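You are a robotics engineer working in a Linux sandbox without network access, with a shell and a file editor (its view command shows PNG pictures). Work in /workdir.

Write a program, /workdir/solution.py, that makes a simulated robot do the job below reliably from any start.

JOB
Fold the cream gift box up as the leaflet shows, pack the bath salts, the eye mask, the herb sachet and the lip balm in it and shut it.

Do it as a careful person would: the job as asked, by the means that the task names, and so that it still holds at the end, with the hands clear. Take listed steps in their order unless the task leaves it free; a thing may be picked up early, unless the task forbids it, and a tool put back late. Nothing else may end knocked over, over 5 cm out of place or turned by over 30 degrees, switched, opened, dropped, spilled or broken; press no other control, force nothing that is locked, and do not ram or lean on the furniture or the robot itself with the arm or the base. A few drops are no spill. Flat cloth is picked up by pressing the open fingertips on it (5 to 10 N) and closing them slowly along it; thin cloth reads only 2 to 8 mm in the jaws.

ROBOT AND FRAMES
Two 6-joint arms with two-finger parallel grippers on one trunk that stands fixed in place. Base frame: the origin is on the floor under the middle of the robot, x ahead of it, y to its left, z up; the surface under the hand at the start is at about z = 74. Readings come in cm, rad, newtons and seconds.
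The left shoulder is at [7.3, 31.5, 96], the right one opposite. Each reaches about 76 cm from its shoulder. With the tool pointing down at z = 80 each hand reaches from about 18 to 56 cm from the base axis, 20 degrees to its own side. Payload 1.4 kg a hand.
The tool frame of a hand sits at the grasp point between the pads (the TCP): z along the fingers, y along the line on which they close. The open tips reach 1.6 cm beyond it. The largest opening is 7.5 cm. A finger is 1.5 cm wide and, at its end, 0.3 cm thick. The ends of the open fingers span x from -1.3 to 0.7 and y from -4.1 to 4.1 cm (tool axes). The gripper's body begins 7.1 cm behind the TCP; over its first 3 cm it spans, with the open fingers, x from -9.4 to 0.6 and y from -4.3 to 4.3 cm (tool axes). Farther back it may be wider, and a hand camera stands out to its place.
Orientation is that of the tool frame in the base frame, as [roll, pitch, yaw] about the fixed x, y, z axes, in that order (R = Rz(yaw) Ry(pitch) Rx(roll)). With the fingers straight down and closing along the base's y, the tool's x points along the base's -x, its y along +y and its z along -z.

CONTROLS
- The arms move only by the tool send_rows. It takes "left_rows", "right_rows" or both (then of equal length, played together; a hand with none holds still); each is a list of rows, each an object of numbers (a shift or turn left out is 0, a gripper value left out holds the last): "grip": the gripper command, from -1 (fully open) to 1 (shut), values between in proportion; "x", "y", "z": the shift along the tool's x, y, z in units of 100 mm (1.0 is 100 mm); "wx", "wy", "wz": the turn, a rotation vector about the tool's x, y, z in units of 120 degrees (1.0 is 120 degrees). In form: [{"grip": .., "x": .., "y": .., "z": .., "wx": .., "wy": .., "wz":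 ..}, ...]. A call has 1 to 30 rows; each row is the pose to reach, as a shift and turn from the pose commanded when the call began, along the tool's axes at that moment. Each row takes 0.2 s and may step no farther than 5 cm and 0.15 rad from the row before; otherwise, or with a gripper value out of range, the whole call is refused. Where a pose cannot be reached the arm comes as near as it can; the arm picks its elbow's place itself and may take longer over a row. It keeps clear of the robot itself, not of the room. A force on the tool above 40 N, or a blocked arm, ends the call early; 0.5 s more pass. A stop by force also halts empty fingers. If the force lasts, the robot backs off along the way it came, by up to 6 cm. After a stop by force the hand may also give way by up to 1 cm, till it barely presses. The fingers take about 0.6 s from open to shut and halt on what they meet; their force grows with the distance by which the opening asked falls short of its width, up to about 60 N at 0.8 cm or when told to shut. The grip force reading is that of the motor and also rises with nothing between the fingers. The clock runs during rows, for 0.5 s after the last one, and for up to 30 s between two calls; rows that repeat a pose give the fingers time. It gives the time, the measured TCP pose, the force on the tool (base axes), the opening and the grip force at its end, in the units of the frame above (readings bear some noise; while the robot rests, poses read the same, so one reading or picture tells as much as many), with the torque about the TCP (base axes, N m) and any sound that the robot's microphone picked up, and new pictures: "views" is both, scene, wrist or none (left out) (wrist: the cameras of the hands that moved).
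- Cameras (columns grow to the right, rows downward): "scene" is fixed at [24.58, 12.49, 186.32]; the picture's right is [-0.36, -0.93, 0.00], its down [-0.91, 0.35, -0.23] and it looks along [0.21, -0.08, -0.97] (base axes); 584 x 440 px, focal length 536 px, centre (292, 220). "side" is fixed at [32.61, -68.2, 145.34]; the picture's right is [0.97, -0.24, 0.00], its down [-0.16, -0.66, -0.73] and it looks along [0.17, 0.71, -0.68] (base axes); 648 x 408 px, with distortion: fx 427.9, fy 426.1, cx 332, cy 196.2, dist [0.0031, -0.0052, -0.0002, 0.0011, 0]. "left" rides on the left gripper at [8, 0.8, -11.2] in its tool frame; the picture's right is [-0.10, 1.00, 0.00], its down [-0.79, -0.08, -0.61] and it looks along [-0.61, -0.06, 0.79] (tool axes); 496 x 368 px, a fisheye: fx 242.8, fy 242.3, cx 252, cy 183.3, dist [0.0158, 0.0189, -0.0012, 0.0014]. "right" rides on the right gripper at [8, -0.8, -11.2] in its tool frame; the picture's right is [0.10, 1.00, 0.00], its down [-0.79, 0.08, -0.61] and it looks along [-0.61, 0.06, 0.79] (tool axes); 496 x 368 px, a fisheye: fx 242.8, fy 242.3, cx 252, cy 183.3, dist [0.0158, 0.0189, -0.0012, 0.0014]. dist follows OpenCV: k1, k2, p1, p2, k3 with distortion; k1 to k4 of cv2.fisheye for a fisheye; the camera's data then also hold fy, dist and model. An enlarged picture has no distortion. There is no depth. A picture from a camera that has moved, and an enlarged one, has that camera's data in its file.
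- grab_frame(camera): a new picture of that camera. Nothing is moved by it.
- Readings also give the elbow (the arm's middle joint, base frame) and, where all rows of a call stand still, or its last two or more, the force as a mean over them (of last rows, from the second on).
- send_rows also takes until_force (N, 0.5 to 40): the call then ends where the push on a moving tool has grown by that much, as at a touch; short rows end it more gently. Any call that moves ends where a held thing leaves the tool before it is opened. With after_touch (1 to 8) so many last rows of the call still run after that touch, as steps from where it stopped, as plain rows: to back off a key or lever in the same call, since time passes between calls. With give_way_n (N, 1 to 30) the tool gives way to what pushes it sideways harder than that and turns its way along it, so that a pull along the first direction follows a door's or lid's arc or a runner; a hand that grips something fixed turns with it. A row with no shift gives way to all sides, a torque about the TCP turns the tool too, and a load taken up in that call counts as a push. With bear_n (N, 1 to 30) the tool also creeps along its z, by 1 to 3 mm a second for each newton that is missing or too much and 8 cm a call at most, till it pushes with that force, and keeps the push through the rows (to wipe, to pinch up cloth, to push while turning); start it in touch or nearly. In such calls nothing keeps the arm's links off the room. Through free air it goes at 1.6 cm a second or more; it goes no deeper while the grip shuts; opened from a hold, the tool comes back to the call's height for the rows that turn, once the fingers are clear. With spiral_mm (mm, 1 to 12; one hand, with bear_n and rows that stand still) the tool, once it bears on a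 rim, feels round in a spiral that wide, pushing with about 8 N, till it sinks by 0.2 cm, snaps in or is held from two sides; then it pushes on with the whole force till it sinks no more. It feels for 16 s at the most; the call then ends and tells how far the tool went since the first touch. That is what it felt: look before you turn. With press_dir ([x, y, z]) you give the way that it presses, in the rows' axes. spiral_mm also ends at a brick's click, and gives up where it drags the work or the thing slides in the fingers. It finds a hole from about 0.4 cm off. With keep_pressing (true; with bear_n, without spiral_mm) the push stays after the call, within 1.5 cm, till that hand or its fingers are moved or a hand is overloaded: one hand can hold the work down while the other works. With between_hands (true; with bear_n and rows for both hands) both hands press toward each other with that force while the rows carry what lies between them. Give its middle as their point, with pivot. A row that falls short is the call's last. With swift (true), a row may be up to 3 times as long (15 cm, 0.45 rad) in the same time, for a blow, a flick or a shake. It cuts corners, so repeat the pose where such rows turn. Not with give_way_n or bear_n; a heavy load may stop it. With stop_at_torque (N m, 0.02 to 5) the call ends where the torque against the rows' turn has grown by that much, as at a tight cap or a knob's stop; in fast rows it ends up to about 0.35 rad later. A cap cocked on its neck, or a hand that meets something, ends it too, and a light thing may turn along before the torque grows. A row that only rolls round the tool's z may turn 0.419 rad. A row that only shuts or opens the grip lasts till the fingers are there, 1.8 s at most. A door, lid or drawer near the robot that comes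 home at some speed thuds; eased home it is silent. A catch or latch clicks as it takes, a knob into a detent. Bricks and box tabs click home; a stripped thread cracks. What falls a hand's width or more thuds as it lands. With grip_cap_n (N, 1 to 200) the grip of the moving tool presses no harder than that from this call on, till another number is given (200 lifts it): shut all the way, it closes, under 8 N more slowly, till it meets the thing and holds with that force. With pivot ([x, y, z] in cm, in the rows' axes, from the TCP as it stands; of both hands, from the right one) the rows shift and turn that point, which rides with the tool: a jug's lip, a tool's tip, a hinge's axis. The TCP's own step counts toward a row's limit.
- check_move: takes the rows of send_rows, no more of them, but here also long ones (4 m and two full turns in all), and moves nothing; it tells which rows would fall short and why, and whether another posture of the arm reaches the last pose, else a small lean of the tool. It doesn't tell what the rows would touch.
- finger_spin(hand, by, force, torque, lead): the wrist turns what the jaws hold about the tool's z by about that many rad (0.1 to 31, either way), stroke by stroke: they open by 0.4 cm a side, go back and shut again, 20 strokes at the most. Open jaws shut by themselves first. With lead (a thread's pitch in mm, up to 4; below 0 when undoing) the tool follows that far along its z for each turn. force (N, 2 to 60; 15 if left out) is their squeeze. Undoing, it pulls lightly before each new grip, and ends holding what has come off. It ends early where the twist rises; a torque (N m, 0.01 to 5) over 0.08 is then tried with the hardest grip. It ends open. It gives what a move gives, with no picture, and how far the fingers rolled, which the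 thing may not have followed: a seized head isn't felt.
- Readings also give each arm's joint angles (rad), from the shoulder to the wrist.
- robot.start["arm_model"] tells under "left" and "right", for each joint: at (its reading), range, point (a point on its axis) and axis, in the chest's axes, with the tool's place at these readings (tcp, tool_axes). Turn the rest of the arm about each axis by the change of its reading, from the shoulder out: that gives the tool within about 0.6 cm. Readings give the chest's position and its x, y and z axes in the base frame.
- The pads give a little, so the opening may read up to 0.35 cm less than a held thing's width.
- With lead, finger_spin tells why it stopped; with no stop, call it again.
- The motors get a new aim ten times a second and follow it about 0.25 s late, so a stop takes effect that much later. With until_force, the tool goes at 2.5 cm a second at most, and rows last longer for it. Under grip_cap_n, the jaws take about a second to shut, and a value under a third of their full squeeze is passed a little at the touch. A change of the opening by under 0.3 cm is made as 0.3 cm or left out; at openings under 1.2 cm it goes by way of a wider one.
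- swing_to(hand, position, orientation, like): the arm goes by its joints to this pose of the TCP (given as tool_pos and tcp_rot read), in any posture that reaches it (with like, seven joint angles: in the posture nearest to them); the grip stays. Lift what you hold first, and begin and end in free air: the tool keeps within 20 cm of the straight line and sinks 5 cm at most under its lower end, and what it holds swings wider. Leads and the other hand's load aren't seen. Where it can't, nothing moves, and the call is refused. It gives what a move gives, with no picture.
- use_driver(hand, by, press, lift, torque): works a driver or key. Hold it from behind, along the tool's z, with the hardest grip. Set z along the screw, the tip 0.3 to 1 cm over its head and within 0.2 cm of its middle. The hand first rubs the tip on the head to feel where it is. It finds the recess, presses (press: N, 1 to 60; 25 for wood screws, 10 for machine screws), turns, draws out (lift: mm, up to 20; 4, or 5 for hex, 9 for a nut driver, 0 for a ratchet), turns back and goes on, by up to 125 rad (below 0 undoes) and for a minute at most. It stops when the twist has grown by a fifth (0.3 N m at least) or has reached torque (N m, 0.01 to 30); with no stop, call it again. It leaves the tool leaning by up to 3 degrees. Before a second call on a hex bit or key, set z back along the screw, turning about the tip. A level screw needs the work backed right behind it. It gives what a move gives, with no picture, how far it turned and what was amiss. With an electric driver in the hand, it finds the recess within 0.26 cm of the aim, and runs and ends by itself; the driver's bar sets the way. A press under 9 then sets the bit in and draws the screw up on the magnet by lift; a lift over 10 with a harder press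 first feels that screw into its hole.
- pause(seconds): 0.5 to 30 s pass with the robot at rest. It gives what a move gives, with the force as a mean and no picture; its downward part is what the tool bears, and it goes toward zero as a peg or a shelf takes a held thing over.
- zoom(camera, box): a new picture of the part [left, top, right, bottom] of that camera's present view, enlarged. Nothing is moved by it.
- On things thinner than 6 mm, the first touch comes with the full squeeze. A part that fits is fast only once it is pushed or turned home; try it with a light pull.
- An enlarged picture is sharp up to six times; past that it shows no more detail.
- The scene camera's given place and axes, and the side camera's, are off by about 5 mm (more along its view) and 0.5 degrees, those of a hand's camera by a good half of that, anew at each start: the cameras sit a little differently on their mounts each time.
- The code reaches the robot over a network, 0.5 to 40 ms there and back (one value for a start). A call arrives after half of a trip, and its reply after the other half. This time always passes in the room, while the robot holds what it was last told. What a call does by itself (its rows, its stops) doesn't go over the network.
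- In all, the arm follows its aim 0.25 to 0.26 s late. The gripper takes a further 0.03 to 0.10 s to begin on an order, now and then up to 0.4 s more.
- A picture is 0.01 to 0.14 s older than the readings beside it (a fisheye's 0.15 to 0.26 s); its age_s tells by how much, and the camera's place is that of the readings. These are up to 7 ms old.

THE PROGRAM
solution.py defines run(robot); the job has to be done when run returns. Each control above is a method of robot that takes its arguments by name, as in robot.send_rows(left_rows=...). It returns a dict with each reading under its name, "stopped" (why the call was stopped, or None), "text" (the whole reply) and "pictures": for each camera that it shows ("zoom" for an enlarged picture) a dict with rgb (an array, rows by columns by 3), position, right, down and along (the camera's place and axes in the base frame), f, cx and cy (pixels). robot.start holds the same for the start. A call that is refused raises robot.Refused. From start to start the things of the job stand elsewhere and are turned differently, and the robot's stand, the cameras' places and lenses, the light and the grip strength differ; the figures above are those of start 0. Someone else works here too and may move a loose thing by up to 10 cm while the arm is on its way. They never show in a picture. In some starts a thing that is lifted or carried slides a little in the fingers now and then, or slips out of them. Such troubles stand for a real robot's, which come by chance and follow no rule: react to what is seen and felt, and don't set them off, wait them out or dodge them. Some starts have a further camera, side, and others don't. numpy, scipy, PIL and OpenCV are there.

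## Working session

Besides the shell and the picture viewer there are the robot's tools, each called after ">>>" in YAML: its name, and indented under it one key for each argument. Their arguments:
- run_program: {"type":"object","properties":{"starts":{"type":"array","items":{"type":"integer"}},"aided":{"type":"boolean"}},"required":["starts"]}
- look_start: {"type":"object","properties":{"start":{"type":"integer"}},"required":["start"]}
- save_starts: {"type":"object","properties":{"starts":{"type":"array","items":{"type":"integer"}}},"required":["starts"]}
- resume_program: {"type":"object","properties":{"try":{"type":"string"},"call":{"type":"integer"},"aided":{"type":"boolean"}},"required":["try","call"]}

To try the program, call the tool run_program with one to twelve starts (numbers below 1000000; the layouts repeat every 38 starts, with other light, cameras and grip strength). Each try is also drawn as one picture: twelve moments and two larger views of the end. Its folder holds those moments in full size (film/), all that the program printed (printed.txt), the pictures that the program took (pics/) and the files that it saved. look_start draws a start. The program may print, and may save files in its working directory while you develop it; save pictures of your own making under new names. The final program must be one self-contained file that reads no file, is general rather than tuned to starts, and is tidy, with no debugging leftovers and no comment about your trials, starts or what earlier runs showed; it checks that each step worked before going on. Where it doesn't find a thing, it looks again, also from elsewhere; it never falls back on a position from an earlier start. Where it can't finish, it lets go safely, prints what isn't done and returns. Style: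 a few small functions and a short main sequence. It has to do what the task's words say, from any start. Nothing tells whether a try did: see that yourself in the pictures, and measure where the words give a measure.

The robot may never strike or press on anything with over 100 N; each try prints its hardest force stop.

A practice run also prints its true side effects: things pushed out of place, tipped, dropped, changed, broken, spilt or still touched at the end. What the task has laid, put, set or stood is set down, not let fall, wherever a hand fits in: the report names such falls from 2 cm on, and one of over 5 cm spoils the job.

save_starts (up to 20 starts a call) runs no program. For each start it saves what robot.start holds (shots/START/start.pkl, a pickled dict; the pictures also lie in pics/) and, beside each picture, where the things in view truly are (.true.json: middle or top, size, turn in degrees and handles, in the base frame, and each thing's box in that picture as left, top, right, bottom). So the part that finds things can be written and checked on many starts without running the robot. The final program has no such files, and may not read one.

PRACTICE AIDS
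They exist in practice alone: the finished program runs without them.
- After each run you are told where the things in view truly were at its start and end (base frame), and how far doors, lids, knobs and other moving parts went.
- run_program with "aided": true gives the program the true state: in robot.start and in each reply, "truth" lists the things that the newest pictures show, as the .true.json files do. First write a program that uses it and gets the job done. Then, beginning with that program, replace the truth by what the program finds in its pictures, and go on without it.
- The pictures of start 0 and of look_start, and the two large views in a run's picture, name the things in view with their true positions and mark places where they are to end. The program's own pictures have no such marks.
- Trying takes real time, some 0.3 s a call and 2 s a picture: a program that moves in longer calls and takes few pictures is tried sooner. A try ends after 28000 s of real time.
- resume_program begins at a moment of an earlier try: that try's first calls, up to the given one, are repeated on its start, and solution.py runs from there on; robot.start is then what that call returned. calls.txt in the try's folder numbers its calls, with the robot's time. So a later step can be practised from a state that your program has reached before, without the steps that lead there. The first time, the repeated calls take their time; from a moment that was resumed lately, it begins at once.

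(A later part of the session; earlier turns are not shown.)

```bash
cd /workdir; cat src/arm.py src/watch.py src/place.py
```

```text
# ---------------------------------------------------------------- moving the soft arms

STIFFNESS = np.array([80.0, 80.0, 80.0, 20.0, 10.0, 10.0]) * 100      # N cm for a radian
FLEX = 0.08                                                           # unread give, as a share of the read one
DRAG_UP = np.array([5.0, 13.0, 12.0, 10.0, 9.0, 7.0]) / 1000          # how far a moving joint trails its aim
DRAG_DOWN = np.array([5.0, 20.0, 12.0, 12.0, 9.0, 7.0]) / 1000
OPEN = 7.5
FULL_SQUEEZE = 200


class Trouble(Exception):
    pass


def in_short_steps(last, steps):
    """The same aims and openings, with more in between where a row would be too long."""
    short = []
    for aim, width in steps:
        far, angle = apart(last, aim)
        n = int(max(far / 4.6, angle / 0.145)) + 1
        short, last = short + [(between(last, aim, k / n), width) for k in range(1, n + 1)], aim
    return short


class Arm:
    """Moves a hand through true poses, allowing for its joints' offsets, friction and softness."""

    def __init__(self, robot, hand, belief):
        self.robot, self.hand, self.belief, self.partner, self.clicks = robot, hand, belief, None, 0
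        self.read(robot.start)
        self.rest(self.read_pose)

    def read(self, reply):
        R = Rotation.from_euler("xyz", reply[self.hand + "_tcp_rot"]).as_matrix()
        self.read_pose = rigid(R, reply[self.hand + "_tool_pos"] + TIP * R[:, 2])
        self.width, self.force = reply[self.hand + "_width"], np.array(reply[self.hand + "_force"])
        self.clicks += reply.get("heard", "").count("click")

    def rest(self, aim):
        """Starts afresh from where the hand is."""
        self.aim, self.lead, self.push = aim, np.zeros(6), np.zeros(6)
        self.wanted = self.q

    def relax(self):
        """After a call that ended early the robot's aim isn't known; this sets it to where the hand is."""
        self.rest(self.read_pose)
        R = self.aim[:3, :3]
        with suppress(self.robot.Refused):
            self.read(self.robot.swing_to(hand=self.hand, position=(self.aim[:3, 3] - TIP * R[:, 2]).tolist(),
                                          orientation=Rotation.from_matrix(R).as_euler("xyz").tolist()))

    def resume(self, reply):
        """A stop of the other arm has taken this one's push off, too."""
        self.read(reply)
        aim, self.aim = self.aim, self.read_pose
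        if np.any(self.push):
            self.play([(between(self.aim, aim, part), None) for part in (0.4, 0.7, 1.0)])
        else:
            self.rest(self.aim)

    @property
    def q(self):
        q = joints_for(self.hand, self.read_pose)
        return q - FLEX * (joints_for(self.hand, self.aim) - q - self.lead)

    def true_pose(self, q):
        return forward(self.hand, q + self.belief[self.hand])[0]

    @property
    def pose(self):
        return self.true_pose(self.q)

    @property
    def goal(self):
        return self.true_pose(self.wanted)

    @property
    def lack(self):
        return self.goal[:3, 3] - self.pose[:3, 3]

    def joints(self, pose):
        return joints_for(self.hand, pose) - self.belief[self.hand]

    def line(self, *poses, pace=2.5):
        """Joint readings along straight lines through the poses, pace cm a row."""
        path, start = [], self.goal
        for pose in poses:
            far, angle = apart(start, pose)
            n = int(max(far / pace, angle / min(0.11, 0.07 * pace))) + 1
            path += [self.joints(between(start, pose, k / n)) for k in range(1, n + 1)]
            start = pose
        return path

    def script(self, path, push=(0, 0, 0), width=None, hold=0):
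        """Aims and openings that play a path while the push on the fingertips (N) goes over to the one given."""
        if np.any((path < JOINT_LOW - 0.03) | (path > JOINT_HIGH + 0.03)):
            raise Trouble(f"the {self.hand} arm can't reach that far")
        aims, pushes = [], np.linspace(self.push, np.pad(push, (0, 6 - len(push))), len(path) + 1)[1:]
        for q, force in zip(path, pushes):
            self.lead = np.clip(self.lead + 6 * (q - self.wanted), np.minimum(self.lead, -DRAG_DOWN),
                                np.maximum(self.lead, DRAG_UP))
            self.wanted, self.push = q, force
            q = q + self.lead + force @ jacobian(self.hand, q) * (1 + FLEX) / STIFFNESS
            aims.append(forward(self.hand, np.clip(q, JOINT_LOW + 0.01, JOINT_HIGH - 0.01))[0])
        widths = [None] * len(aims) if width is None else np.linspace(*np.resize(width, 2), len(aims) + 1)[1:]
        steps = list(zip(aims, widths))
        return steps + steps[-1:] * hold

    def row(self, aim, width):
        to_tcp = rigid(np.eye(3), -TIP * UP)
        step = inverse(self.aim @ to_tcp) @ aim @ to_tcp
        numbers = [*step[:3, 3] / 10, *np.degrees(rotvec(step[:3, :3])) / 120]
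        row = dict(zip(("x", "y", "z", "wx", "wy", "wz"), map(float, numbers)))
        return row if width is None else {**row, "grip": float(1 - 2 * width / OPEN)}

    def play(self, steps, **options):
        """Sends such a script. Where card that slides between the jaws has ended a call, the rest is sent anew."""
        slips = 0
        while steps:
            steps = in_short_steps(self.aim, steps)
            part, steps = steps[:30], steps[30:]
            reply = self.robot.send_rows(**{self.hand + "_rows": [self.row(*step) for step in part]}, **options)
            self.read(reply)
            why = reply["stopped"] or next((why for key, why in reply.items() if "out of reach" in key), None)
            if reply["stopped"]:
                self.partner.resume(reply)
            if not why:
                self.aim = part[-1][0]
            elif "left the tool" in why and slips < 5:
                done = re.search(r"row (\d+)", why)
                self.aim, steps, slips = self.read_pose, part[int(done[1]) - 1 if done else 0:] + steps, slips + 1
            else:
                missed = np.linalg.norm(self.goal[:3, 3] - self.true_pose(joints_for(self.hand, self.read_pose))[:3, 3])
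                self.relax()
                if missed > 1.5:
                    raise Trouble(f"a move was stopped: {why}")
                return

    def follow(self, path, push=(0, 0, 0), width=None, hold=0, squeeze=FULL_SQUEEZE):
        self.play(self.script(path, push, width, hold), **({} if width is None else {"grip_cap_n": squeeze}))

    def move(self, *poses, pace=2.5, **options):
        self.follow(self.line(*poses, pace=pace), **options)

    def shift(self, by, **options):
        self.move(shifted(self.goal, by), **options)

    def settle(self, within=0.1):
        """In free air: takes up what the hand still lacks of its goal."""
        for _ in range(3):
            if np.linalg.norm(self.lack) < within:
                break
            goal, self.wanted = self.wanted, self.q
            self.lead = np.clip(joints_for(self.hand, self.aim) - self.wanted, -2 * DRAG_DOWN, 2 * DRAG_UP)
            self.follow([goal])

    def grip(self, width, **options):
        self.follow([self.wanted], push=self.push, width=width, **options)

    def press(self, force):
        """Pushes with that force (N) from where the fingertips are."""
        self.wanted, force = self.q, np.pad(force, (0, 6 - len(force)))
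        self.lead = np.clip(6 * (force @ jacobian(self.hand, self.wanted)) / STIFFNESS, -DRAG_DOWN, DRAG_UP) * 0.5
        self.follow([self.wanted] * (2 + int(np.linalg.norm(force) / 3)), push=force)


# ---------------------------------------------------------------- keeping track by the cameras

STANCES = (((0, 0, 14), 140, 15, 160, OPEN), ((4, 2, 7), 120, 35, 120, 0), ((-5, 2, 7), 70, 20, 70, 0))


def seen(work, pic, arm=None):
    blockers = np.vstack([arm_balls(each.hand, each.q + work.belief[each.hand], each.width) for each in work.arms])
    return View(work.belief, pic, arm, blockers, work.tints.get(arm and arm.hand, 0.0), work.edge)


def hand_view(work, arm):
    work.belief.stray(arm.hand)
    return seen(work, work.robot.grab_frame(camera=arm.hand)["pictures"][arm.hand], arm)


def box_view(work):
    """The scene camera's picture, enlarged round the box."""
    pic, points = work.scene, carry(work.belief.box, work.card())
    middle, size = (points.min(0) + points.max(0)) / 2, 2 * np.array([pic["cx"], pic["cy"]])
    part = size * min(1.0, (np.ptp(points, axis=0).max() / 2 + 26) * pic["f"] / np.linalg.norm(middle - pic["position"]) / size[1])
    corner = np.clip(pixels(pic, carry(inverse(camera_pose(pic)), middle)) - part / 2, 0, size - part)
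    return seen(work, work.robot.zoom(camera="scene", box=[int(v) for v in (*corner, *(corner + part))])["pictures"]["zoom"])


def locate(work, views):
    """Fits the box to pictures, and searches the first one if it isn't where it was. Returns how far it has moved."""
    belief = work.belief
    belief.doubt("box", [0.2, 0.2, 0, 0.015])
    (x, y, _, yaw), was, before = belief["box"], belief.box, (belief.x.copy(), belief.P.copy())
    share = np.mean([fit_box(view) for view in views])
    if share < 0.65:
        unmoved, (belief.x, belief.P), near = (belief.x, belief.P), before, np.arange(-12, 13, 2)
        belief.assume("box", find_box(views[0], x + near, y + near, np.degrees(yaw) + np.arange(-30, 31, 10)), [1.0, 1.0, 0.05, 0.06])
        if np.mean([fit_box(view) for view in views]) < share + 0.1:
            belief.x, belief.P = unmoved
    return np.dot(apart(was, belief.box), (1, 12))


def aim(work, arm):
    """Corrects where a hand is taken to be beside the box, by a picture from where it stands."""
    if locate(work, [box_view(work), hand_view(work, arm)]) > 2.5:
        raise Trouble("the box has been moved")


def read_box(work, views):
    """The front wall's top is too narrow to be read."""
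    work.belief.doubt("creases", [0.8 * (name != "top") for name in CREASES])
    for name, angle in work.expected.items():
        work.belief.assume(name, angle, 0.2 if name == "top" else 10.0)
    locate(work, views)
    amiss = {name: work.belief.angles[name] for name, support in zip(CREASES, sum(view.support for view in views)) if support < -10}
    likely = {name: angle for name, angle in {**amiss, **work.expected}.items() if name != "top"}
    if likely:
        read_creases(work.belief, views, likely)
        locate(work, views)


def look(work, arm=None, away=False):
    """Finds where the box is, and how far the creases that were worked on, or are amiss, have come.
    The arm's camera helps; then that arm may go away, out of the scene camera's view."""
    views = [hand_view(work, arm)] if arm else []
    if away:
        read_box(work, [box_view(work), *views])
        park(work, arm)
    read_box(work, [box_view(work), *views])
    work.expected = {}


def hover(work, arm, spot, towards, tilt, camera, width):
    """Brings a hand over the box, or as near to that as it can come."""
    side = SIDE[arm.hand]
    places = np.linspace(work.belief["box"][:3] + np.multiply(spot, [1, side, 1]), [29, side * 28, TABLE + 15], 13)
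    pose, _ = cheapest([(k / 3, rigid(lean(side * towards, tilt, side * camera), place)) for k, place in enumerate(places)],
                       lambda pose, _: awkward(work, arm.hand, joints_for(arm.hand, pose), OPEN, work.panels({}))[0])
    travel(work, arm, pose, width)


def inspect(work):
    """A look with both hands out of the way, helped by the camera of the nearer one."""
    withdraw(work)
    read_box(work, [box_view(work)])
    arm = max(work.arms, key=lambda arm: SIDE[arm.hand] * work.belief["box"][1])
    hover(work, arm, *STANCES[0])
    look(work, arm, away=True)


def calibrate(work, arm):
    """Three pictures of the flat blank tell the joints' offsets and the hand camera's place."""
    for stance in STANCES:
        hover(work, arm, *stance)
        work.robot.pause(seconds=0.5)
        view = hand_view(work, arm)
        fit_fingertips(view)
        locate(work, [box_view(work), view])
    park(work, arm)


def table_views(work):
    """Pictures of the table: the scene camera's, then the hands' from one place after another."""
    withdraw(work)
    yield seen(work, work.robot.grab_frame(camera="scene")["pictures"]["scene"])
    for arm, (x, y, camera) in product(work.arms, ((33, 22, 180), (40, 30, 135), (30, 0, 150))):
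        with suppress(Trouble):
            travel(work, arm, rigid(lean(180, 10, SIDE[arm.hand] * camera), [x, SIDE[arm.hand] * y, TABLE + 20]), OPEN)
        yield hand_view(work, arm)


def seek_gifts(work, names):
    for view in table_views(work):
        found = {name: find_gift(view, name, work.ground) for name in names}
        work.gifts.update({name: place for name, place in found.items() if place is not None})
        names = [name for name in names if found[name] is None]
        if not names:
            return
    raise Trouble(f"the {names[0]} isn't to be found")


def see_gift(work, view, name):
    """Brings a gift's place up to date, and tells how far off it was."""
    was, place = work.gifts[name], find_gift(view, name, work.ground)
    if place is None:
        seek_gifts(work, [name])
        return np.inf
    work.gifts[name] = np.array([*place[:3], was[3] + (place[3] - was[3] + np.pi / 2) % np.pi - np.pi / 2])
    return np.linalg.norm((work.gifts[name] - was) * [1, 1, 1, 3])


def survey(work):
    """Finds the table's edge and colour, the leaflet and the blank in the pictures from the start."""
    pictures = work.robot.start["pictures"]
    work.scene = pictures["scene"]
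    work.edge = table_edge(seen(work, work.scene))
    for arm in (None, *work.arms):
        work.tints[arm and arm.hand] = table_tint(seen(work, pictures[arm.hand if arm else "scene"], arm), work.edge)
    view = seen(work, work.scene)
    work.things = find_leaflet(view, work.edge)
    work.belief.assume("box", find_box(view, work.edge + np.arange(3, 40, 3), range(-45, 20, 3), range(0, 360, 15)), SPREAD["box"])
    fit_box(view)


def get_ready(work):
    for arm in work.arms:
        park(work, arm)
    for arm in work.arms:
        calibrate(work, arm)
    seek_gifts(work, list(GIFTS))
    row = np.array(list(work.gifts.values()))[:, :2]
    along = np.linalg.svd(row - row.mean(0))[2][0]
    work.board = placed([*row.mean(0), TABLE, np.arctan2(-along[0], along[1])])
    balls = carry(work.board, plane(np.linspace(-4.5, 4.5, 4), np.linspace(-13, 13, 11), BOARD[2]).reshape(-1, 3))
    work.things = np.vstack([work.things, np.pad(balls, ((0, 0), (0, 1)), constant_values=2.0)])


# ---------------------------------------------------------------- putting the box where the hands have room

EASY = 4.0          # a plan that costs less is good enough
DRAG_FORCE = 8.0


@contextmanager
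def supposing(work, place):
    """Lets the box stand elsewhere, in thought."""
    index, real = work.belief.index["box"], work.belief["box"]
    work.belief.x[index] = place
    yield
    work.belief.x[index] = real


def clearance(work, points, place):
    """The least by which the card is clear of things and of the trunk, and its middle behind the table's edge."""
    points = carry(placed(place), points)
    return min(gap_between(np.pad(points, ((0, 0), (0, 1))), work.things) - 1.5, points[:, 0].min() - TRUNK_FRONT - 1.5,
               points[:, 0].mean() - work.edge - 3, place[0] - work.edge - 4)


def walls_up(work):
    return [name for name in SIDES if work.belief.angles[name] > 60]


def free_places(work, liked):
    """Places to which the box can be slid, those near the one liked or its mirror image first. A flat blank keeps its turn."""
    here, points, places = work.belief["box"], work.card(), []
    for more, (x, y, yaw) in ((0, liked), (5, (liked[0], -liked[1], 180 - liked[2]))):
        turns = np.radians(yaw + np.arange(-45, 46, 15)) if walls_up(work) else here[3:]
        for ahead, aside, turned in product(max(-3, work.edge + 4.2 - x) + np.arange(0, 19, 3), range(-24, 13, 4), turns):
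            cost = more + np.hypot(ahead, aside / 2) + 8 * (1 - np.cos(turned - np.radians(yaw))) ** 0.5
            places.append((cost, x + ahead, y + aside, here[2], here[3] + (turned - here[3] + np.pi) % (2 * np.pi) - np.pi))
    least = min(clearance(work, points, here) - 0.3, 0)
    return (place for place in np.array(sorted(places))[:, 1:] if clearance(work, points, place) > 0
            and all(clearance(work, points, on_way) > least for on_way in np.linspace(here, place, 12)))


def holds(work):
    """Ways to take hold of the box, with their cost: jaws on a side wall, or else a finger on the floor."""
    now = work.belief.angles
    if walls_up(work):
        return [(abs(spot) / 20 + (slant / 30) ** 2, wall_hold(name, 86, spot, slant, camera))
                for name, spot, slant, camera in product(walls_up(work), WALL_SPOTS, (0, -20, 20), (1, -1))]
    return [((tilt / 50) ** 2 + np.hypot(*spot) / 30, Step(rigid(lean(way, tilt, way + camera), [*spot, CARD]), 0.0, now, -np.eye(3), DRAG_FORCE))
            for spot, way, tilt, camera in product(((0, 0), (0, -5), (0, 5), (5, 0)), range(0, 360, 45), (8, 25), (0, 90, -90))]


def slide(work, place):
    """Slides the box towards a place, as far as one hand can with one hold."""
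    here, gripped = work.belief["box"], bool(walls_up(work))

    def cost(option, budget):
        arm, step, part = option
        total = 0.0
        for at in np.linspace(here + part * (place - here), here, 4):
            with supposing(work, at):
                total = max(total, stroke_cost(work, arm, [step, drawn_back(step)], PANELS)[0])
            if total > min(budget, UNFIT):
                return np.inf
        return total

    best, _ = cheapest([(so_far + 6 * (1 - part), (arm, step, part)) for so_far, step in holds(work)
                        for arm in work.arms for part in (1.0, 0.6, 0.3)], cost)
    if not best:
        raise Trouble("no hand can move the box")
    arm, step, part = best
    park(work, arm.partner)
    travel(work, arm, work.belief.box @ drawn_back(step).pose, 3.5 * gripped)
    aim(work, arm)
    here = work.belief["box"]
    arm.move(work.belief.box @ step.pose, pace=1.0)
    push = np.zeros(3) if gripped else DRAG_FORCE * (0.5 * unit((place - here)[:3] * [1, 1, 0]) - UP)
    arm.grip(0, hold=1) if gripped else arm.press(push * UP)
    held, start = inverse(work.belief.box) @ arm.goal, arm.pose
    arm.follow([arm.wanted] * 2, push=push)
    arm.move(*[placed(at) @ held for at in np.linspace(here, here + part * (place - here), 9)[1:]], pace=1.2, push=push, hold=2)
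    end = arm.goal[:3, 3] + start[:3, 3] - carry(work.belief.box, held[:3, 3])
    for _ in range(2):
        arm.shift(np.clip(end - arm.pose[:3, 3], -1.5, 1.5) * [1, 1, 0], pace=0.5, push=push)
    box = arm.pose @ inverse(start) @ work.belief.box
    turned = rotvec(box[:3, :3] @ work.belief.box[:3, :3].T)[2] * gripped
    work.belief.assume("box", [*box[:2, 3], here[2], here[3] + turned], [1.0, 1.0, 0.05, 0.06])
    arm.grip(3.0, hold=1) if gripped else arm.follow([arm.wanted] * 3)
    arm.move(arm.goal @ rigid(np.eye(3), -4 * UP), pace=1.5)
    look(work, arm)
    return part == 1


def bring(work, place):
    let_go(work)
    for attempt in range(5):
        if slide(work, place):
            return
    raise Trouble("the box doesn't get to its place")


def with_room(work, liked, plan):
    """plan() gives a cost and what is to be done; if that is too awkward where the box stands, the box is moved first."""
    for attempt in range(4):
        cost, *found = plan()
        if cost < EASY * (1 + attempt) and cost < UNFIT:
            return found
        let_go(work)
        tried = []
        for place in islice(free_places(work, liked), 60):
            with supposing(work, place):
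                tried.append((plan()[0], place))
            if tried[-1][0] < 0.75 * EASY + len(tried) / 15:
                break
        lowest, place = min(tried, key=lambda pair: pair[0], default=(np.inf, None))
        if lowest < min(cost - 1, UNFIT):
            bring(work, place)
        elif cost < UNFIT:
            return plan()[1:]
    raise Trouble("the hands find no room for it")
```

```bash
cd /workdir; cat src/model.py src/dev.py tools/ro.py tools/mk.py
```

```text
# ---------------------------------------------------------------- the box
# Box frame (cm): origin under the middle of the floor, x to its right side, y to the lid, z up.

TABLE = 74.0
CARD = 0.3


def mirrored(half):
    return half + [(-x, y) for x, y in reversed(half)]


def box_panels():
    """name: (parent, a point of the crease, the way out from the crease, outline in the flat blank)"""
    panels = {
        "floor": (None, (0, 0), (0, 0), mirrored([(8.65, -7.91), (8.65, 7.91)])),
        "front": ("floor", (0, -7.91), (0, -1), mirrored([(8.62, -7.91), (8.77, -8.4), (8.77, -12.81)])),
        "top": ("front", (0, -12.81), (0, -1), mirrored([(8.33, -12.81), (8.33, -13.5)])),
        "inner": ("top", (0, -13.5), (0, -1), mirrored([(8.32, -13.5), (8.03, -18.08), (6.5, -18.08), (6.2, -18.38),
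                                                       (3.22, -18.38), (2.95, -18.08)])),
        "back": ("floor", (0, 7.91), (0, 1), mirrored([(8.6, 7.91), (8.6, 12.81)])),
        "lid": ("back", (0, 12.81), (0, 1), mirrored([(8.22, 12.81), (8.22, 27.6)])),
        "flap": ("lid", (0, 27.6), (0, 1), mirrored([(7.68, 27.6), (6.5, 31.62)])),
    }
    for s, tag in ((1, "+"), (-1, "-")):
        for name, parent, at, out, outline in (
            ("side", "floor", (8.65, 0), (1, 0), [(8.65, -7.57), (13.5, -7.57), (13.5, 7.57), (8.65, 7.57)]),
            ("front ear", "side" + tag, (0, -7.57), (0, -1),
             [(8.95, -7.57), (8.95, -13.45), (12.28, -13.45), (13.3, -11.43), (13.3, -7.57)]),
            ("back ear", "side" + tag, (0, 7.57), (0, 1),
             [(8.95, 7.57), (13.28, 7.57), (13.28, 11.2), (12.26, 13.17), (8.95, 13.17)]),
            ("wing", "lid", (8.2, 0), (1, 0), [(8.2, 13.44), (8.95, 13.6), (9.75, 14.12), (10.6, 15.05), (11.4, 16.25),
                                               (12.22, 17.88), (12.22, 25.25), (8.2, 26.86)]),
        ):
            panels[name + tag] = (parent, (s * at[0], at[1]), (s * out[0], out[1]), [(s * x, y) for x, y in outline])
    return panels


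PANELS = box_panels()
SLOTS = [[(s * 2.9, -7.45), (s * 6.55, -7.45), (s * 6.55, -6.96), (s * 2.9, -6.96)] for s in (1, -1)]


BOARD = np.array([13.0, 30.0, 1.2])         # the gifts lie in a row along it
Gift = namedtuple("Gift", "size hue")
GIFTS = {"bath salts": Gift((6.6, 4.4, 2.0), 149), "eye mask": Gift((7.0, 4.2, 1.8), 192),
         "herb sachet": Gift((6.4, 4.4, 1.8), 256), "lip balm": Gift((6.2, 3.0, 2.0), 336)}


def folded(angles):
    """For each panel, the map from the flat blank to the box frame at these crease angles (degrees)."""
    maps = {"floor": np.eye(4)}
    for name, (parent, at, out, _) in PANELS.items():
        if parent:
            R = rotation(np.radians(angles.get(name, 0.0)) * np.array([out[1], -out[0], 0]))
            pivot = np.array([*at, CARD / 2])
            maps[name] = maps[parent] @ rigid(R, pivot - R @ pivot)
    return maps


import copy, pickle, base64, time, os
ONCE=False
np.set_printoptions(precision=2,suppress=True,linewidth=170)
SHORT={'right side':'side+','left side':'side-','right front ear':'front ear+','left front ear':'front ear-','right back ear':'back ear+','left back ear':'back ear-','front wall':'front','wall top':'top','inner wall':'inner','back wall':'back','lid':'lid','right lid wing':'wing+','left lid wing':'wing-','lid flap':'flap'}
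import builtins
def print(*a,**k):
    if STATE!='dry': builtins.print(*a,file=open('notes.txt','a'))
    if STATE=='dry' or not str(a[0]).startswith('  '): builtins.print(*a,**k)
class Spy:
    def __init__(s,robot): s.r=robot; s.start=robot.start; s.T={}; s.n=0; s.log=[]; s.Refused=robot.Refused; s.clock=0; s.note(robot.start)
    def note(s,r):
        s.now={t['name']:t for t in r.get('truth',[])}; s.T.update(s.now); s.clock=r.get('clock',s.clock); s.last=r
        if 'cream gift box lid' in s.now and 'cream gift box back wall' not in s.now and 'cream gift box back wall' in s.T:
            b=s.T['cream gift box']; p=turn(UP,-b['yaw'])@(np.array(s.now['cream gift box lid']['pivot'])-b['centre']); s.T['cream gift box back wall']=dict(s.T['cream gift box back wall'],now=np.degrees(np.arctan2(p[2]-.05,p[1]-7.91)))
        for k,v in r.items():
            if any(w in k for w in('sound','heard','micro','click','thud','out of reach')) or k=='stopped' and v: print('  !!',s.n,k,v)
        if re.search('click|thud|crack',r.get('text','')): print('  !! text',s.n,[l for l in r['text'].split('\n') if re.search('click|thud|crack',l)])
        s.log.append({'n':s.n,**{k:v for k,v in r.items() if k not in('pictures','text')}})
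    def __getattr__(s,name):
        def f(**kw):
            r=getattr(s.r,name)(**kw); s.n+=1; s.note(r); return r
        return f
    def angles(s,T=None): return {SHORT[n[15:]]:t['now'] for n,t in (T or s.now).items() if 'now' in t and n[15:] in SHORT}
def brief(d): return ' '.join(f"{k.replace(' ear','E').replace('front','f').replace('back','b').replace('side','s')}={v:.0f}" for k,v in d.items() if abs(v)>.5)
def true_edge(start):
    t=next(t for t in start['truth'] if t['name']=='cream gift box'); return EDGES[min(EDGES,key=lambda k:np.hypot(k[0]-t['centre'][0],k[1]-t['centre'][1]))]
class Dev(Work):
    verbose=True
    def __init__(s,robot):
        Work.__init__(s,Spy(robot)); s.views=[]; s.marks={}; s.t0=time.time()
        if STATE and STATE!='dry':
            d=pickle.loads(base64.b64decode(STATE)); s.belief.x,s.belief.P,s.robot.n,s.robot.T=d['x'],d['P'],d['n'],d['T']
            for a,v in zip(s.arms,d['arms']): a.__dict__.update(v)
            s.__dict__.update(d['more']); s.holder=next((a for a in s.arms if a.hand==d['holder']),None)
    def state(s):
        more={k:copy.copy(v) for k,v in s.__dict__.items() if k in('edge','gifts','board','packed','things','tints','expected')}; more['scene']={k:v for k,v in s.scene.items() if k!='rgb'}
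        return dict(holder=s.holder and s.holder.hand,x=s.belief.x.copy(),P=s.belief.P.copy(),n=s.robot.n,T=dict(s.robot.T),arms=[{k:v for k,v in a.__dict__.items() if k not in('robot','belief','partner')} for a in s.arms],more=more)
    def errors(s,names=()):
        t=s.robot.T.get('cream gift box')
        if not t: return brief(s.belief.angles)
        A=s.robot.angles(s.robot.T); B=s.belief.angles; e=s.belief['box'][:2]-t['centre'][:2]
        return f"off {e[0]:.1f} {e[1]:.1f} {(np.degrees(s.belief['box'][3])-t['yaw']+180)%360-180:.1f} "+' '.join(f"{brief({k:1})[:-2]}={B[k]:.0f}({A[k]:.0f})" for k in A if k in names or abs(A[k]-B[k])>4)
    def mark(s,name):
        s.marks[name]=s.state(); s.save()
        print(f'== {name} {s.robot.n} t={s.robot.clock:.0f}'); print('  ==',f'real {time.time()-s.t0:.0f} cpu {time.process_time():.0f}',s.belief['box'][[0,1,3]]*[1,1,57.3],s.errors(),'|',brief(s.robot.angles(s.robot.T)))
    def save(s): pickle.dump(dict(log=s.robot.log,marks=s.marks,views=s.views,joints=JOINTS),open('log.pkl','wb'))
    def local(s,a): return carry(inverse(s.belief.box),a.pose[:3,3])
    def note(s,arm,step,force):
        if s.verbose:
            A=s.robot.angles(s.robot.T); print('    ',s.robot.n,' '.join(f"{v:.0f}>{A.get(k,np.nan):.0f}" for k,v in step.angles.items()),*([f"| s {A.get('side+',np.nan):.0f} {A.get('side-',np.nan):.0f} e {A.get('front ear+',np.nan):.0f} {A.get('front ear-',np.nan):.0f} w {arm.width}"] if 'inner' in step.angles else []),s.local(arm),'lack',s.belief.box[:3,:3].T@arm.lack,'F',force.round(1))
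    def true_gift(s,name): t=s.robot.T.get(name,dict(centre=[0,0,0],yaw=0)); return np.array([*t['centre'],np.radians(t['yaw'])])
def after(name,report):
    f=globals()[name]
    def g(*a,**k): r=f(*a,**k); report(r,*a); return r
    globals()[name]=g
W=None; SHARES=[]
after('seen',lambda v,w,pic,arm=None:w.views.append(dict(w.state(),hand=arm and arm.hand,pic={k:v for k,v in pic.items() if k!='rgb'},jpg=None if STATE=='dry' else cv2.imencode('.jpg',pic['rgb'],[cv2.IMWRITE_JPEG_QUALITY,93,cv2.IMWRITE_JPEG_SAMPLING_FACTOR,cv2.IMWRITE_JPEG_SAMPLING_FACTOR_444])[1])))
after('fit_box',lambda r,v:SHARES.append(round(float(r),2)))
_locate=locate
def locate(w,views):
    arm=views[-1].arm; was=arm and w.local(arm); SHARES.clear(); r=_locate(w,views); print('  locate',w.robot.n,SHARES,f'moved {r:.1f}',*([arm.hand,w.local(arm)-was] if arm else []),w.errors()); return r
_look=look
def look(w,arm=None,away=False): e=w.expected; _look(w,arm,away); print('  look',w.robot.n,'expected',brief(e),'|',w.errors(e))
after('find_gift',lambda r,v,name,g:W and print('  gift',W.robot.n,name,v.name,np.array(v.area),r if r is None else (r-W.true_gift(name)+[0,0,0,np.pi/2])%[1e9,1e9,1e9,np.pi]*[0,0,0,57.3]+[*(r-W.true_gift(name))[:3],-90]))
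after('find_in_hand',lambda r,v,name,held:W and print('  in hand',name,'seen',r[:3,3],r[:3,2],'planned',held[:3,3],held[:3,2],'true',(inverse(placed(W.true_gift(name)))@v.arm.pose)[:3,3],W.robot.T.get(name,{}).get('tilt')))
def true_box(w): t=w.robot.T.get('cream gift box',dict(centre=[0,0],yaw=0)); return placed([*t['centre'][:2],74,np.radians(t['yaw'])])
after('room_beside',lambda r,w,name:print('  room',name,f'{r:.1f}',carry(inverse(w.belief.box),w.gifts[name][:3]),'true',carry(inverse(true_box(w)),w.true_gift(name)[:3]),w.robot.T.get(name,{}).get('tilt')))


_share=share_out
def share_out(*a):
    t=time.time(); c,*p=_share(*a)
    if c<UNFIT: print(f'  plan {c:.1f} at',a[0].belief['box'][[0,1,3]]*[1,1,57.3],p[0].hand,p[1],'pin',*(['stay'] if p[2] is None else [p[2][:2,3],(-p[2][:3,2]).round(2),p[2][:3,0].round(1)]),f'{time.time()-t:.1f}s')
    return c,*p
_slide=slide
def slide(work,place):
    r=_slide(work,place); print('  slid',r,place*[1,1,1,57.3],work.belief['box']*[1,1,1,57.3]); return r
def steps_run(robot,todo):
    global W
    W=w=Dev(robot); names=[n for n,_ in todo]
    try:
        for name,f in todo[names.index(FROM)+1 if FROM else 0:]:
            (f(w) if ONCE else persist(w,f)); w.mark(name)
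            if name==UNTIL: break
    except Trouble as e: print('TROUBLE',e); w.mark('trouble')
    finally: w.save()


def explain(work,hand,q,width,others=()):
    B=arm_balls(hand,q,width); g=gaps_to_panels(B,work.panels({})); k=np.unravel_index(g.argmin(),g.shape)
    return f"margin {np.minimum(q-JOINT_LOW,JOINT_HIGH-q)} panel {list(PANELS)[k[0]]} ball {k[1]} {g.min():.1f} table {(B[:,2]-B[:,3]-TABLE).min():.1f} things {gap_between(B,work.things):.1f} trunk {gaps_to_ledge(B[:-LINKS],1,TRUNK_FRONT,TRUNK_TOP).min():.1f} other {[round(gap_between(B[:-4],o),1) for o in others]}"
_travel=travel
def travel(work,arm,pose,*a):
    try: _travel(work,arm,pose,*a)
    except Trouble as e:
        if 'clear way' in str(e):
            for T in(arm.goal,pose): print('   ',T[:3,3],explain(work,arm.hand,joints_for(arm.hand,T),arm.width,[bulk(arm.partner)]))
        raise

_play=Arm.play; JOINTS=[]
def play(a,steps,**o):
    before=joints_for(a.hand,a.read_pose); _play(a,steps,**o)
    JOINTS.append((a.robot.n,a.hand,before,joints_for(a.hand,a.read_pose),joints_for(a.hand,a.aim),a.wanted,a.lead,a.push,a.force))
Arm.play=play
EDGES={(47.1, -4.6): 29.6, (46.4, -1.6): 24.6, (36.0, -15.1): 23.8, (48.0, -33.9): 28.6, (52.8, -7.5): 32.8, (42.6, -17.1): 23.8, (40.0, -19.8): 23.4, (51.0, -16.0): 29.2, (29.3, -6.5): 13.6, (49.5, -14.8): 26.4, (42.8, -19.5): 14.4, (33.0, -10.9): 18.2, (45.4, -19.2): 29.4, (43.2, -8.8): 29.6, (35.9, -18.1): 19.8, (41.4, -5.6): 14.2, (45.7, -14.6): 34.0, (38.4, -18.6): 24.2, (46.5, -20.7): 34.0, (48.1, -12.8): 27.8, (42.8, -7.9): 26.8, (43.5, -28.6): 27.2, (43.4, -2.5): 27.8, (53.4, -23.9): 33.8, (53.6, -25.0): 38.4, (38.9, -16.5): 19.0, (51.0, -20.1): 33.6, (35.2, -18.2): 19.6, (47.2, -3.9): 28.8, (35.6, -18.7): 22.2, (47.5, -8.5): 24.8, (52.5, -17.9): 29.0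, (41.0, -9.7): 24.4, (45.6, -23.3): 29.0, (43.6, -20.2): 23.6, (42.0, -22.7): 23.8, (46.5, -4.2): 33.4, (34.3, -6.1): 19.6}
"""ro.py RUN:START... : the rolling attempts in short"""
import sys,re,glob
for a in sys.argv[1:]:
    r,s=a.split(':'); L=open(glob.glob('/workdir/runs/%03d_start%s'%(int(r),s))[0]+'/notes.txt').read().split('\n'); on='== up' not in '\n'.join(L); print('#',a); row=[]; k=0; last=None
    for l in L:
        if l.startswith('== up'): on=True
        if l.startswith('== front'): break
        if not on: continue
        m=re.match(r'\s+(\d+) (\d+)>(\S+) (\d+)>(\S+) (\d+)>(\S+).*lack \[(.*?)\]',l)
        if m:
            v=[float(x) for x in m.group(3,5,7)]; lack=[float(x) for x in m[8].split()]
            if not row or max(abs(x-y) for x,y in zip(v,last))>9 and v[0]>55: row.append(('%s: '%m[1] if not row else '')+'%.0f/%.0f/%.0f(%.1f,%.1f)'%(*v,*lack[1:])); last=v
        elif 'heard' in l and 'click' in l: row.append('click')
        elif 'stopped' in l and '!!' in l: row.append('STOP')
        elif l.startswith('  plan'): plan=l
        elif l.startswith('  look') and row:
            print(re.sub(r'.*at ','',plan.split(' pin')[0]),' '.join(row).replace('0.','.'),'=>',' '.join(x for x in l.split('|')[1].split() if x.split('=')[0] in('f','top','inner'))); row=[]; k+=1
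            if k>=5: break
"""mk.py main.py [until] [run from]"""
import sys,glob,pickle,base64,py_compile,os
mods=os.environ.get('MODS','kin model cam est see arm body plan watch fold place pack').split()
a=sys.argv[1:]+[None]*4
src=''.join(open(f'/workdir/src/{m}.py').read() for m in mods)+open('/workdir/src/dev.py').read()+'\n'+open('/workdir/src/'+a[0]).read()
state=None
if a[2]:
    r=a[2].split(':'); d=sorted(glob.glob('/workdir/runs/%03d_'%int(r[0])+('start'+r[1] if r[1:] else '*')))[0]; m=pickle.load(open(d+'/log.pkl','rb'))['marks'][a[3]]
    if len(m['x'])<60 and os.path.exists(d+'/states.pkl'):
        S=pickle.load(open(d+'/states.pkl','rb')); m['x'],m['P']=S[max(k for k in S if k<=m['n'])]
    state=base64.b64encode(pickle.dumps(m)); print(os.path.basename(d),'call',m['n'])
open('/workdir/solution.py','w').write(src+f'\nUNTIL={a[1]!r}\nFROM={a[3]!r}\nSTATE={state!r}\n'); py_compile.compile('/workdir/solution.py',doraise=True)
```

```bash
cd /workdir; python3 tools/ro.py 92:39 92:41 92:46 92:48 92:54 92:65 | cut -c1-420; grep -n "^== " runs/092_start{39,41,46,48,54,65}/notes.txt | grep -E "up|front"
```

```text
# 92:39
[ 36.93 -11.25 187.83] right (-1, -2, 30, 22, 118) 382: 30/10/112(.1,-.7) => inner=63(64) top=2(1) f=44(42)
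[ 37.21 -11.37 187.14] left (-6.3, -1, 25) 401: 42/1/64(.1,.1) 63/2/72(-.3,-.1) 79/3/74(-.2,-.2) 92/4/77(.1,-.5) 93/7/87(-1.3,-3.0) => inner=100(82) top=30(4) f=85(82)
[ 37.33 -11.28 187.2 ] left (-6.3, -1, 20) 434: 43/2/82(-.1,-.0) 73/3/76(-.6,-.4) => inner=47(64) top=30(1) f=52(54)
[ 37.33 -11.15 187.35] left (-5, -1, 20) 451: 53/2/64(.1,.0) 69/2/69(-.1,-.2) 83/3/77(.1,-.2) 94/3/75(.2,-.2) 93/6/85(-1.0,-2.9) STOP => inner=44(64) top=30(2) f=55(54)
[ 37.38 -12.55 189.57] right (-1, 0, 15, 35, 118) 494: 58/3/79(.2,-.2) => inner=64(66) top=2(2) f=45(42)
# 92:41
[ 34.22 -23.84 175.28] right (-1, 0, 15, 35, 118) 348: 40/10/114(.0,-.4) => top=2(2) f=46(43) inner=62(66)
[ 36.96 -16.11 205.07] left (5, 1, -25) 380: 43/2/65(-.0,.1) 60/2/74(-.3,-.1) 73/3/78(-.5,-.3) 89/2/66(-.6,-1.2) 89/4/77(-.7,-1.2) 90/10/126(-.1,1.3) 90/23/128(-.9,.6) 91/58/121(-.2,.0) 90/58/111(-.5,-.0) 89/68/101(-.5,.1) => top=30(40) f=55(52) inner=77(74)
[ 36.87 -16.05 205.08] left (4, 1, -25) 423: 52/40/74(.2,.1) 64/40/73(-.3,-.1) 80/40/73(-.5,-.2) => top=30(27) f=53(52) inner=69(75)
[ 36.93 -16.   204.78] left (6.3, 1, -25) 447: 52/27/75(-.0,-.0) 66/30/80(-.3,.1) 80/30/80(-.3,-.2) => top=30(21) f=52(52) inner=69(75)
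[ 36.93 -16.08 204.65] left (-6.3, -1, 25) 480: 52/21/75(.0,-.2) 62/26/84(-.2,.0) 76/26/84(-.2,-.1) => top=30(19) f=54(52) inner=70(75)
# 92:46
[ 34.02 -11.62 190.57] left (1, 0, 15, 12, 100) 369: 0/9/110(-.7,.2) => f=23(23) top=2(1) inner=64(63)
[ 34.18 -12.25 191.08] left (-6.3, -1, 25) 388: 23/1/63(.1,.0) 62/4/77(-.2,-.4) 78/2/66(-.1,-1.5) 91/2/63(-.8,-2.0) 58/8/104(1.2,-1.6) => f=44(46) top=30(1) inner=43(66)
[ 34.17 -12.33 191.32] left (4, 1, -25) 433: 46/1/66(-.0,.3) 56/2/71(-.1,.1) 71/2/75(-.2,.0) 85/4/83(-.1,-.1) 83/6/102(-.2,.1) 90/9/127(-.3,.5) 90/20/128(-.9,.1) 91/57/122(-.3,-.4) 90/58/112(-.6,-.3) 90/69/111(-.3,-.2) 89/76/94(-.6,-.2) 90/72/108(-.3,-.1) click click 90/83/96(-.7,.0) => top=77(83) inner=102(96)
# 92:48
[ 37.77 -13.1  185.67] right (-1, 0, 30, 35, 110) 304: 37/10/108(.2,-.2) => f=46(42) top=2(2) inner=59(61)
[ 37.77 -13.23 185.49] left (-6.3, -1, 20) 322: 42/2/61(.1,.1) 60/2/68(-.1,-.0) 74/3/71(.1,-.0) 80/5/82(-.1,-.0) 86/6/96(-.2,-.2) 90/11/115(-.3,-.2) 90/22/118(-.6,-.7) STOP 90/59/120(-.1,.0) 90/69/110(.1,.1) click click 90/81/98(.1,.2) => top=77(82) inner=102(97)
# 92:54
[ 37.42 -11.67 174.74] left (-1, 2, 15, 12, 100) 337: 48/5/5(-.3,-.2) => f=33(30) top=2(1) inner=54(59)
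[ 37.4  -12.03 189.54] left (-6.3, -1, 25) 373: 29/1/59(-.1,-.1) 63/3/71(-.3,-.2) 76/4/65(.1,-1.2) 87/2/60(-.3,-1.6) 79/3/78(-.0,-1.7) 61/8/99(1.3,-1.1) 71/8/100(-.1,-2.4) 61/9/111(.7,-1.9) => f=63(44) top=30(1) inner=68(66)
[ 37.43 -12.04 189.98] left (-5, -1, 25) 407: 44/1/65(.0,.0) 66/1/61(.2,-1.5) 57/2/76(.8,-1.6) STOP => f=36(37) top=30(1) inner=45(74)
[ 37.68 -12.15 190.78] left (-6.3, -1, 20) 439: 24/1/64(-.9,.1) 63/6/107(-1.0,-1.5) STOP => f=6(12) top=30(7) inner=69(87)
[ 37.57 -11.95 191.5 ] left (-5, -1, 20) 485: 12/7/87(-.2,-.0) STOP => f=0(12) top=30(10) inner=77(92)
# 92:65
[ 34.29 -19.73 189.58] right (-1, 0, 0, 22, 118) 414: 10/9/128(-.4,.9) => f=41(31) top=2(1) inner=63(73)
[ 34.49 -19.76 190.08] left (4, 1, -25) 435: 31/1/73(-.1,-.1) 56/4/94(-.4,-.3) 80/2/74(-.2,-1.2) 91/2/72(-.8,-1.8) 68/3/94(.3,-1.9) 70/5/104(-.4,-2.6) => f=47(49) top=30(1) inner=51(75)
[ 34.43 -19.85 190.04] left (5, 1, -25) 468: 49/1/74(-.1,-.0) 62/2/84(-.1,-.2) 76/3/92(-.1,-.2) 86/4/94(-.8,-.5) 90/21/130(-.1,1.5) 90/33/128(-.2,1.2) 90/59/120(-.2,.3) 90/61/109(-.5,.2) 90/73/108(-.1,.3) click click 90/82/97(-.3,.4) => top=77(82) inner=102(97)
runs/092_start39/notes.txt:183:== up 371 t=726
runs/092_start39/notes.txt:309:== front 545 t=996
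runs/092_start41/notes.txt:171:== up 333 t=612
runs/092_start41/notes.txt:301:== front 518 t=923
runs/092_start46/notes.txt:174:== up 355 t=781
runs/092_start46/notes.txt:253:== front 468 t=951
runs/092_start48/notes.txt:150:== up 290 t=531
runs/092_start48/notes.txt:191:== front 350 t=634
runs/092_start54/notes.txt:175:== up 326 t=588
runs/092_start65/notes.txt:193:== up 403 t=788
runs/092_start65/notes.txt:265:== front 499 t=924
```

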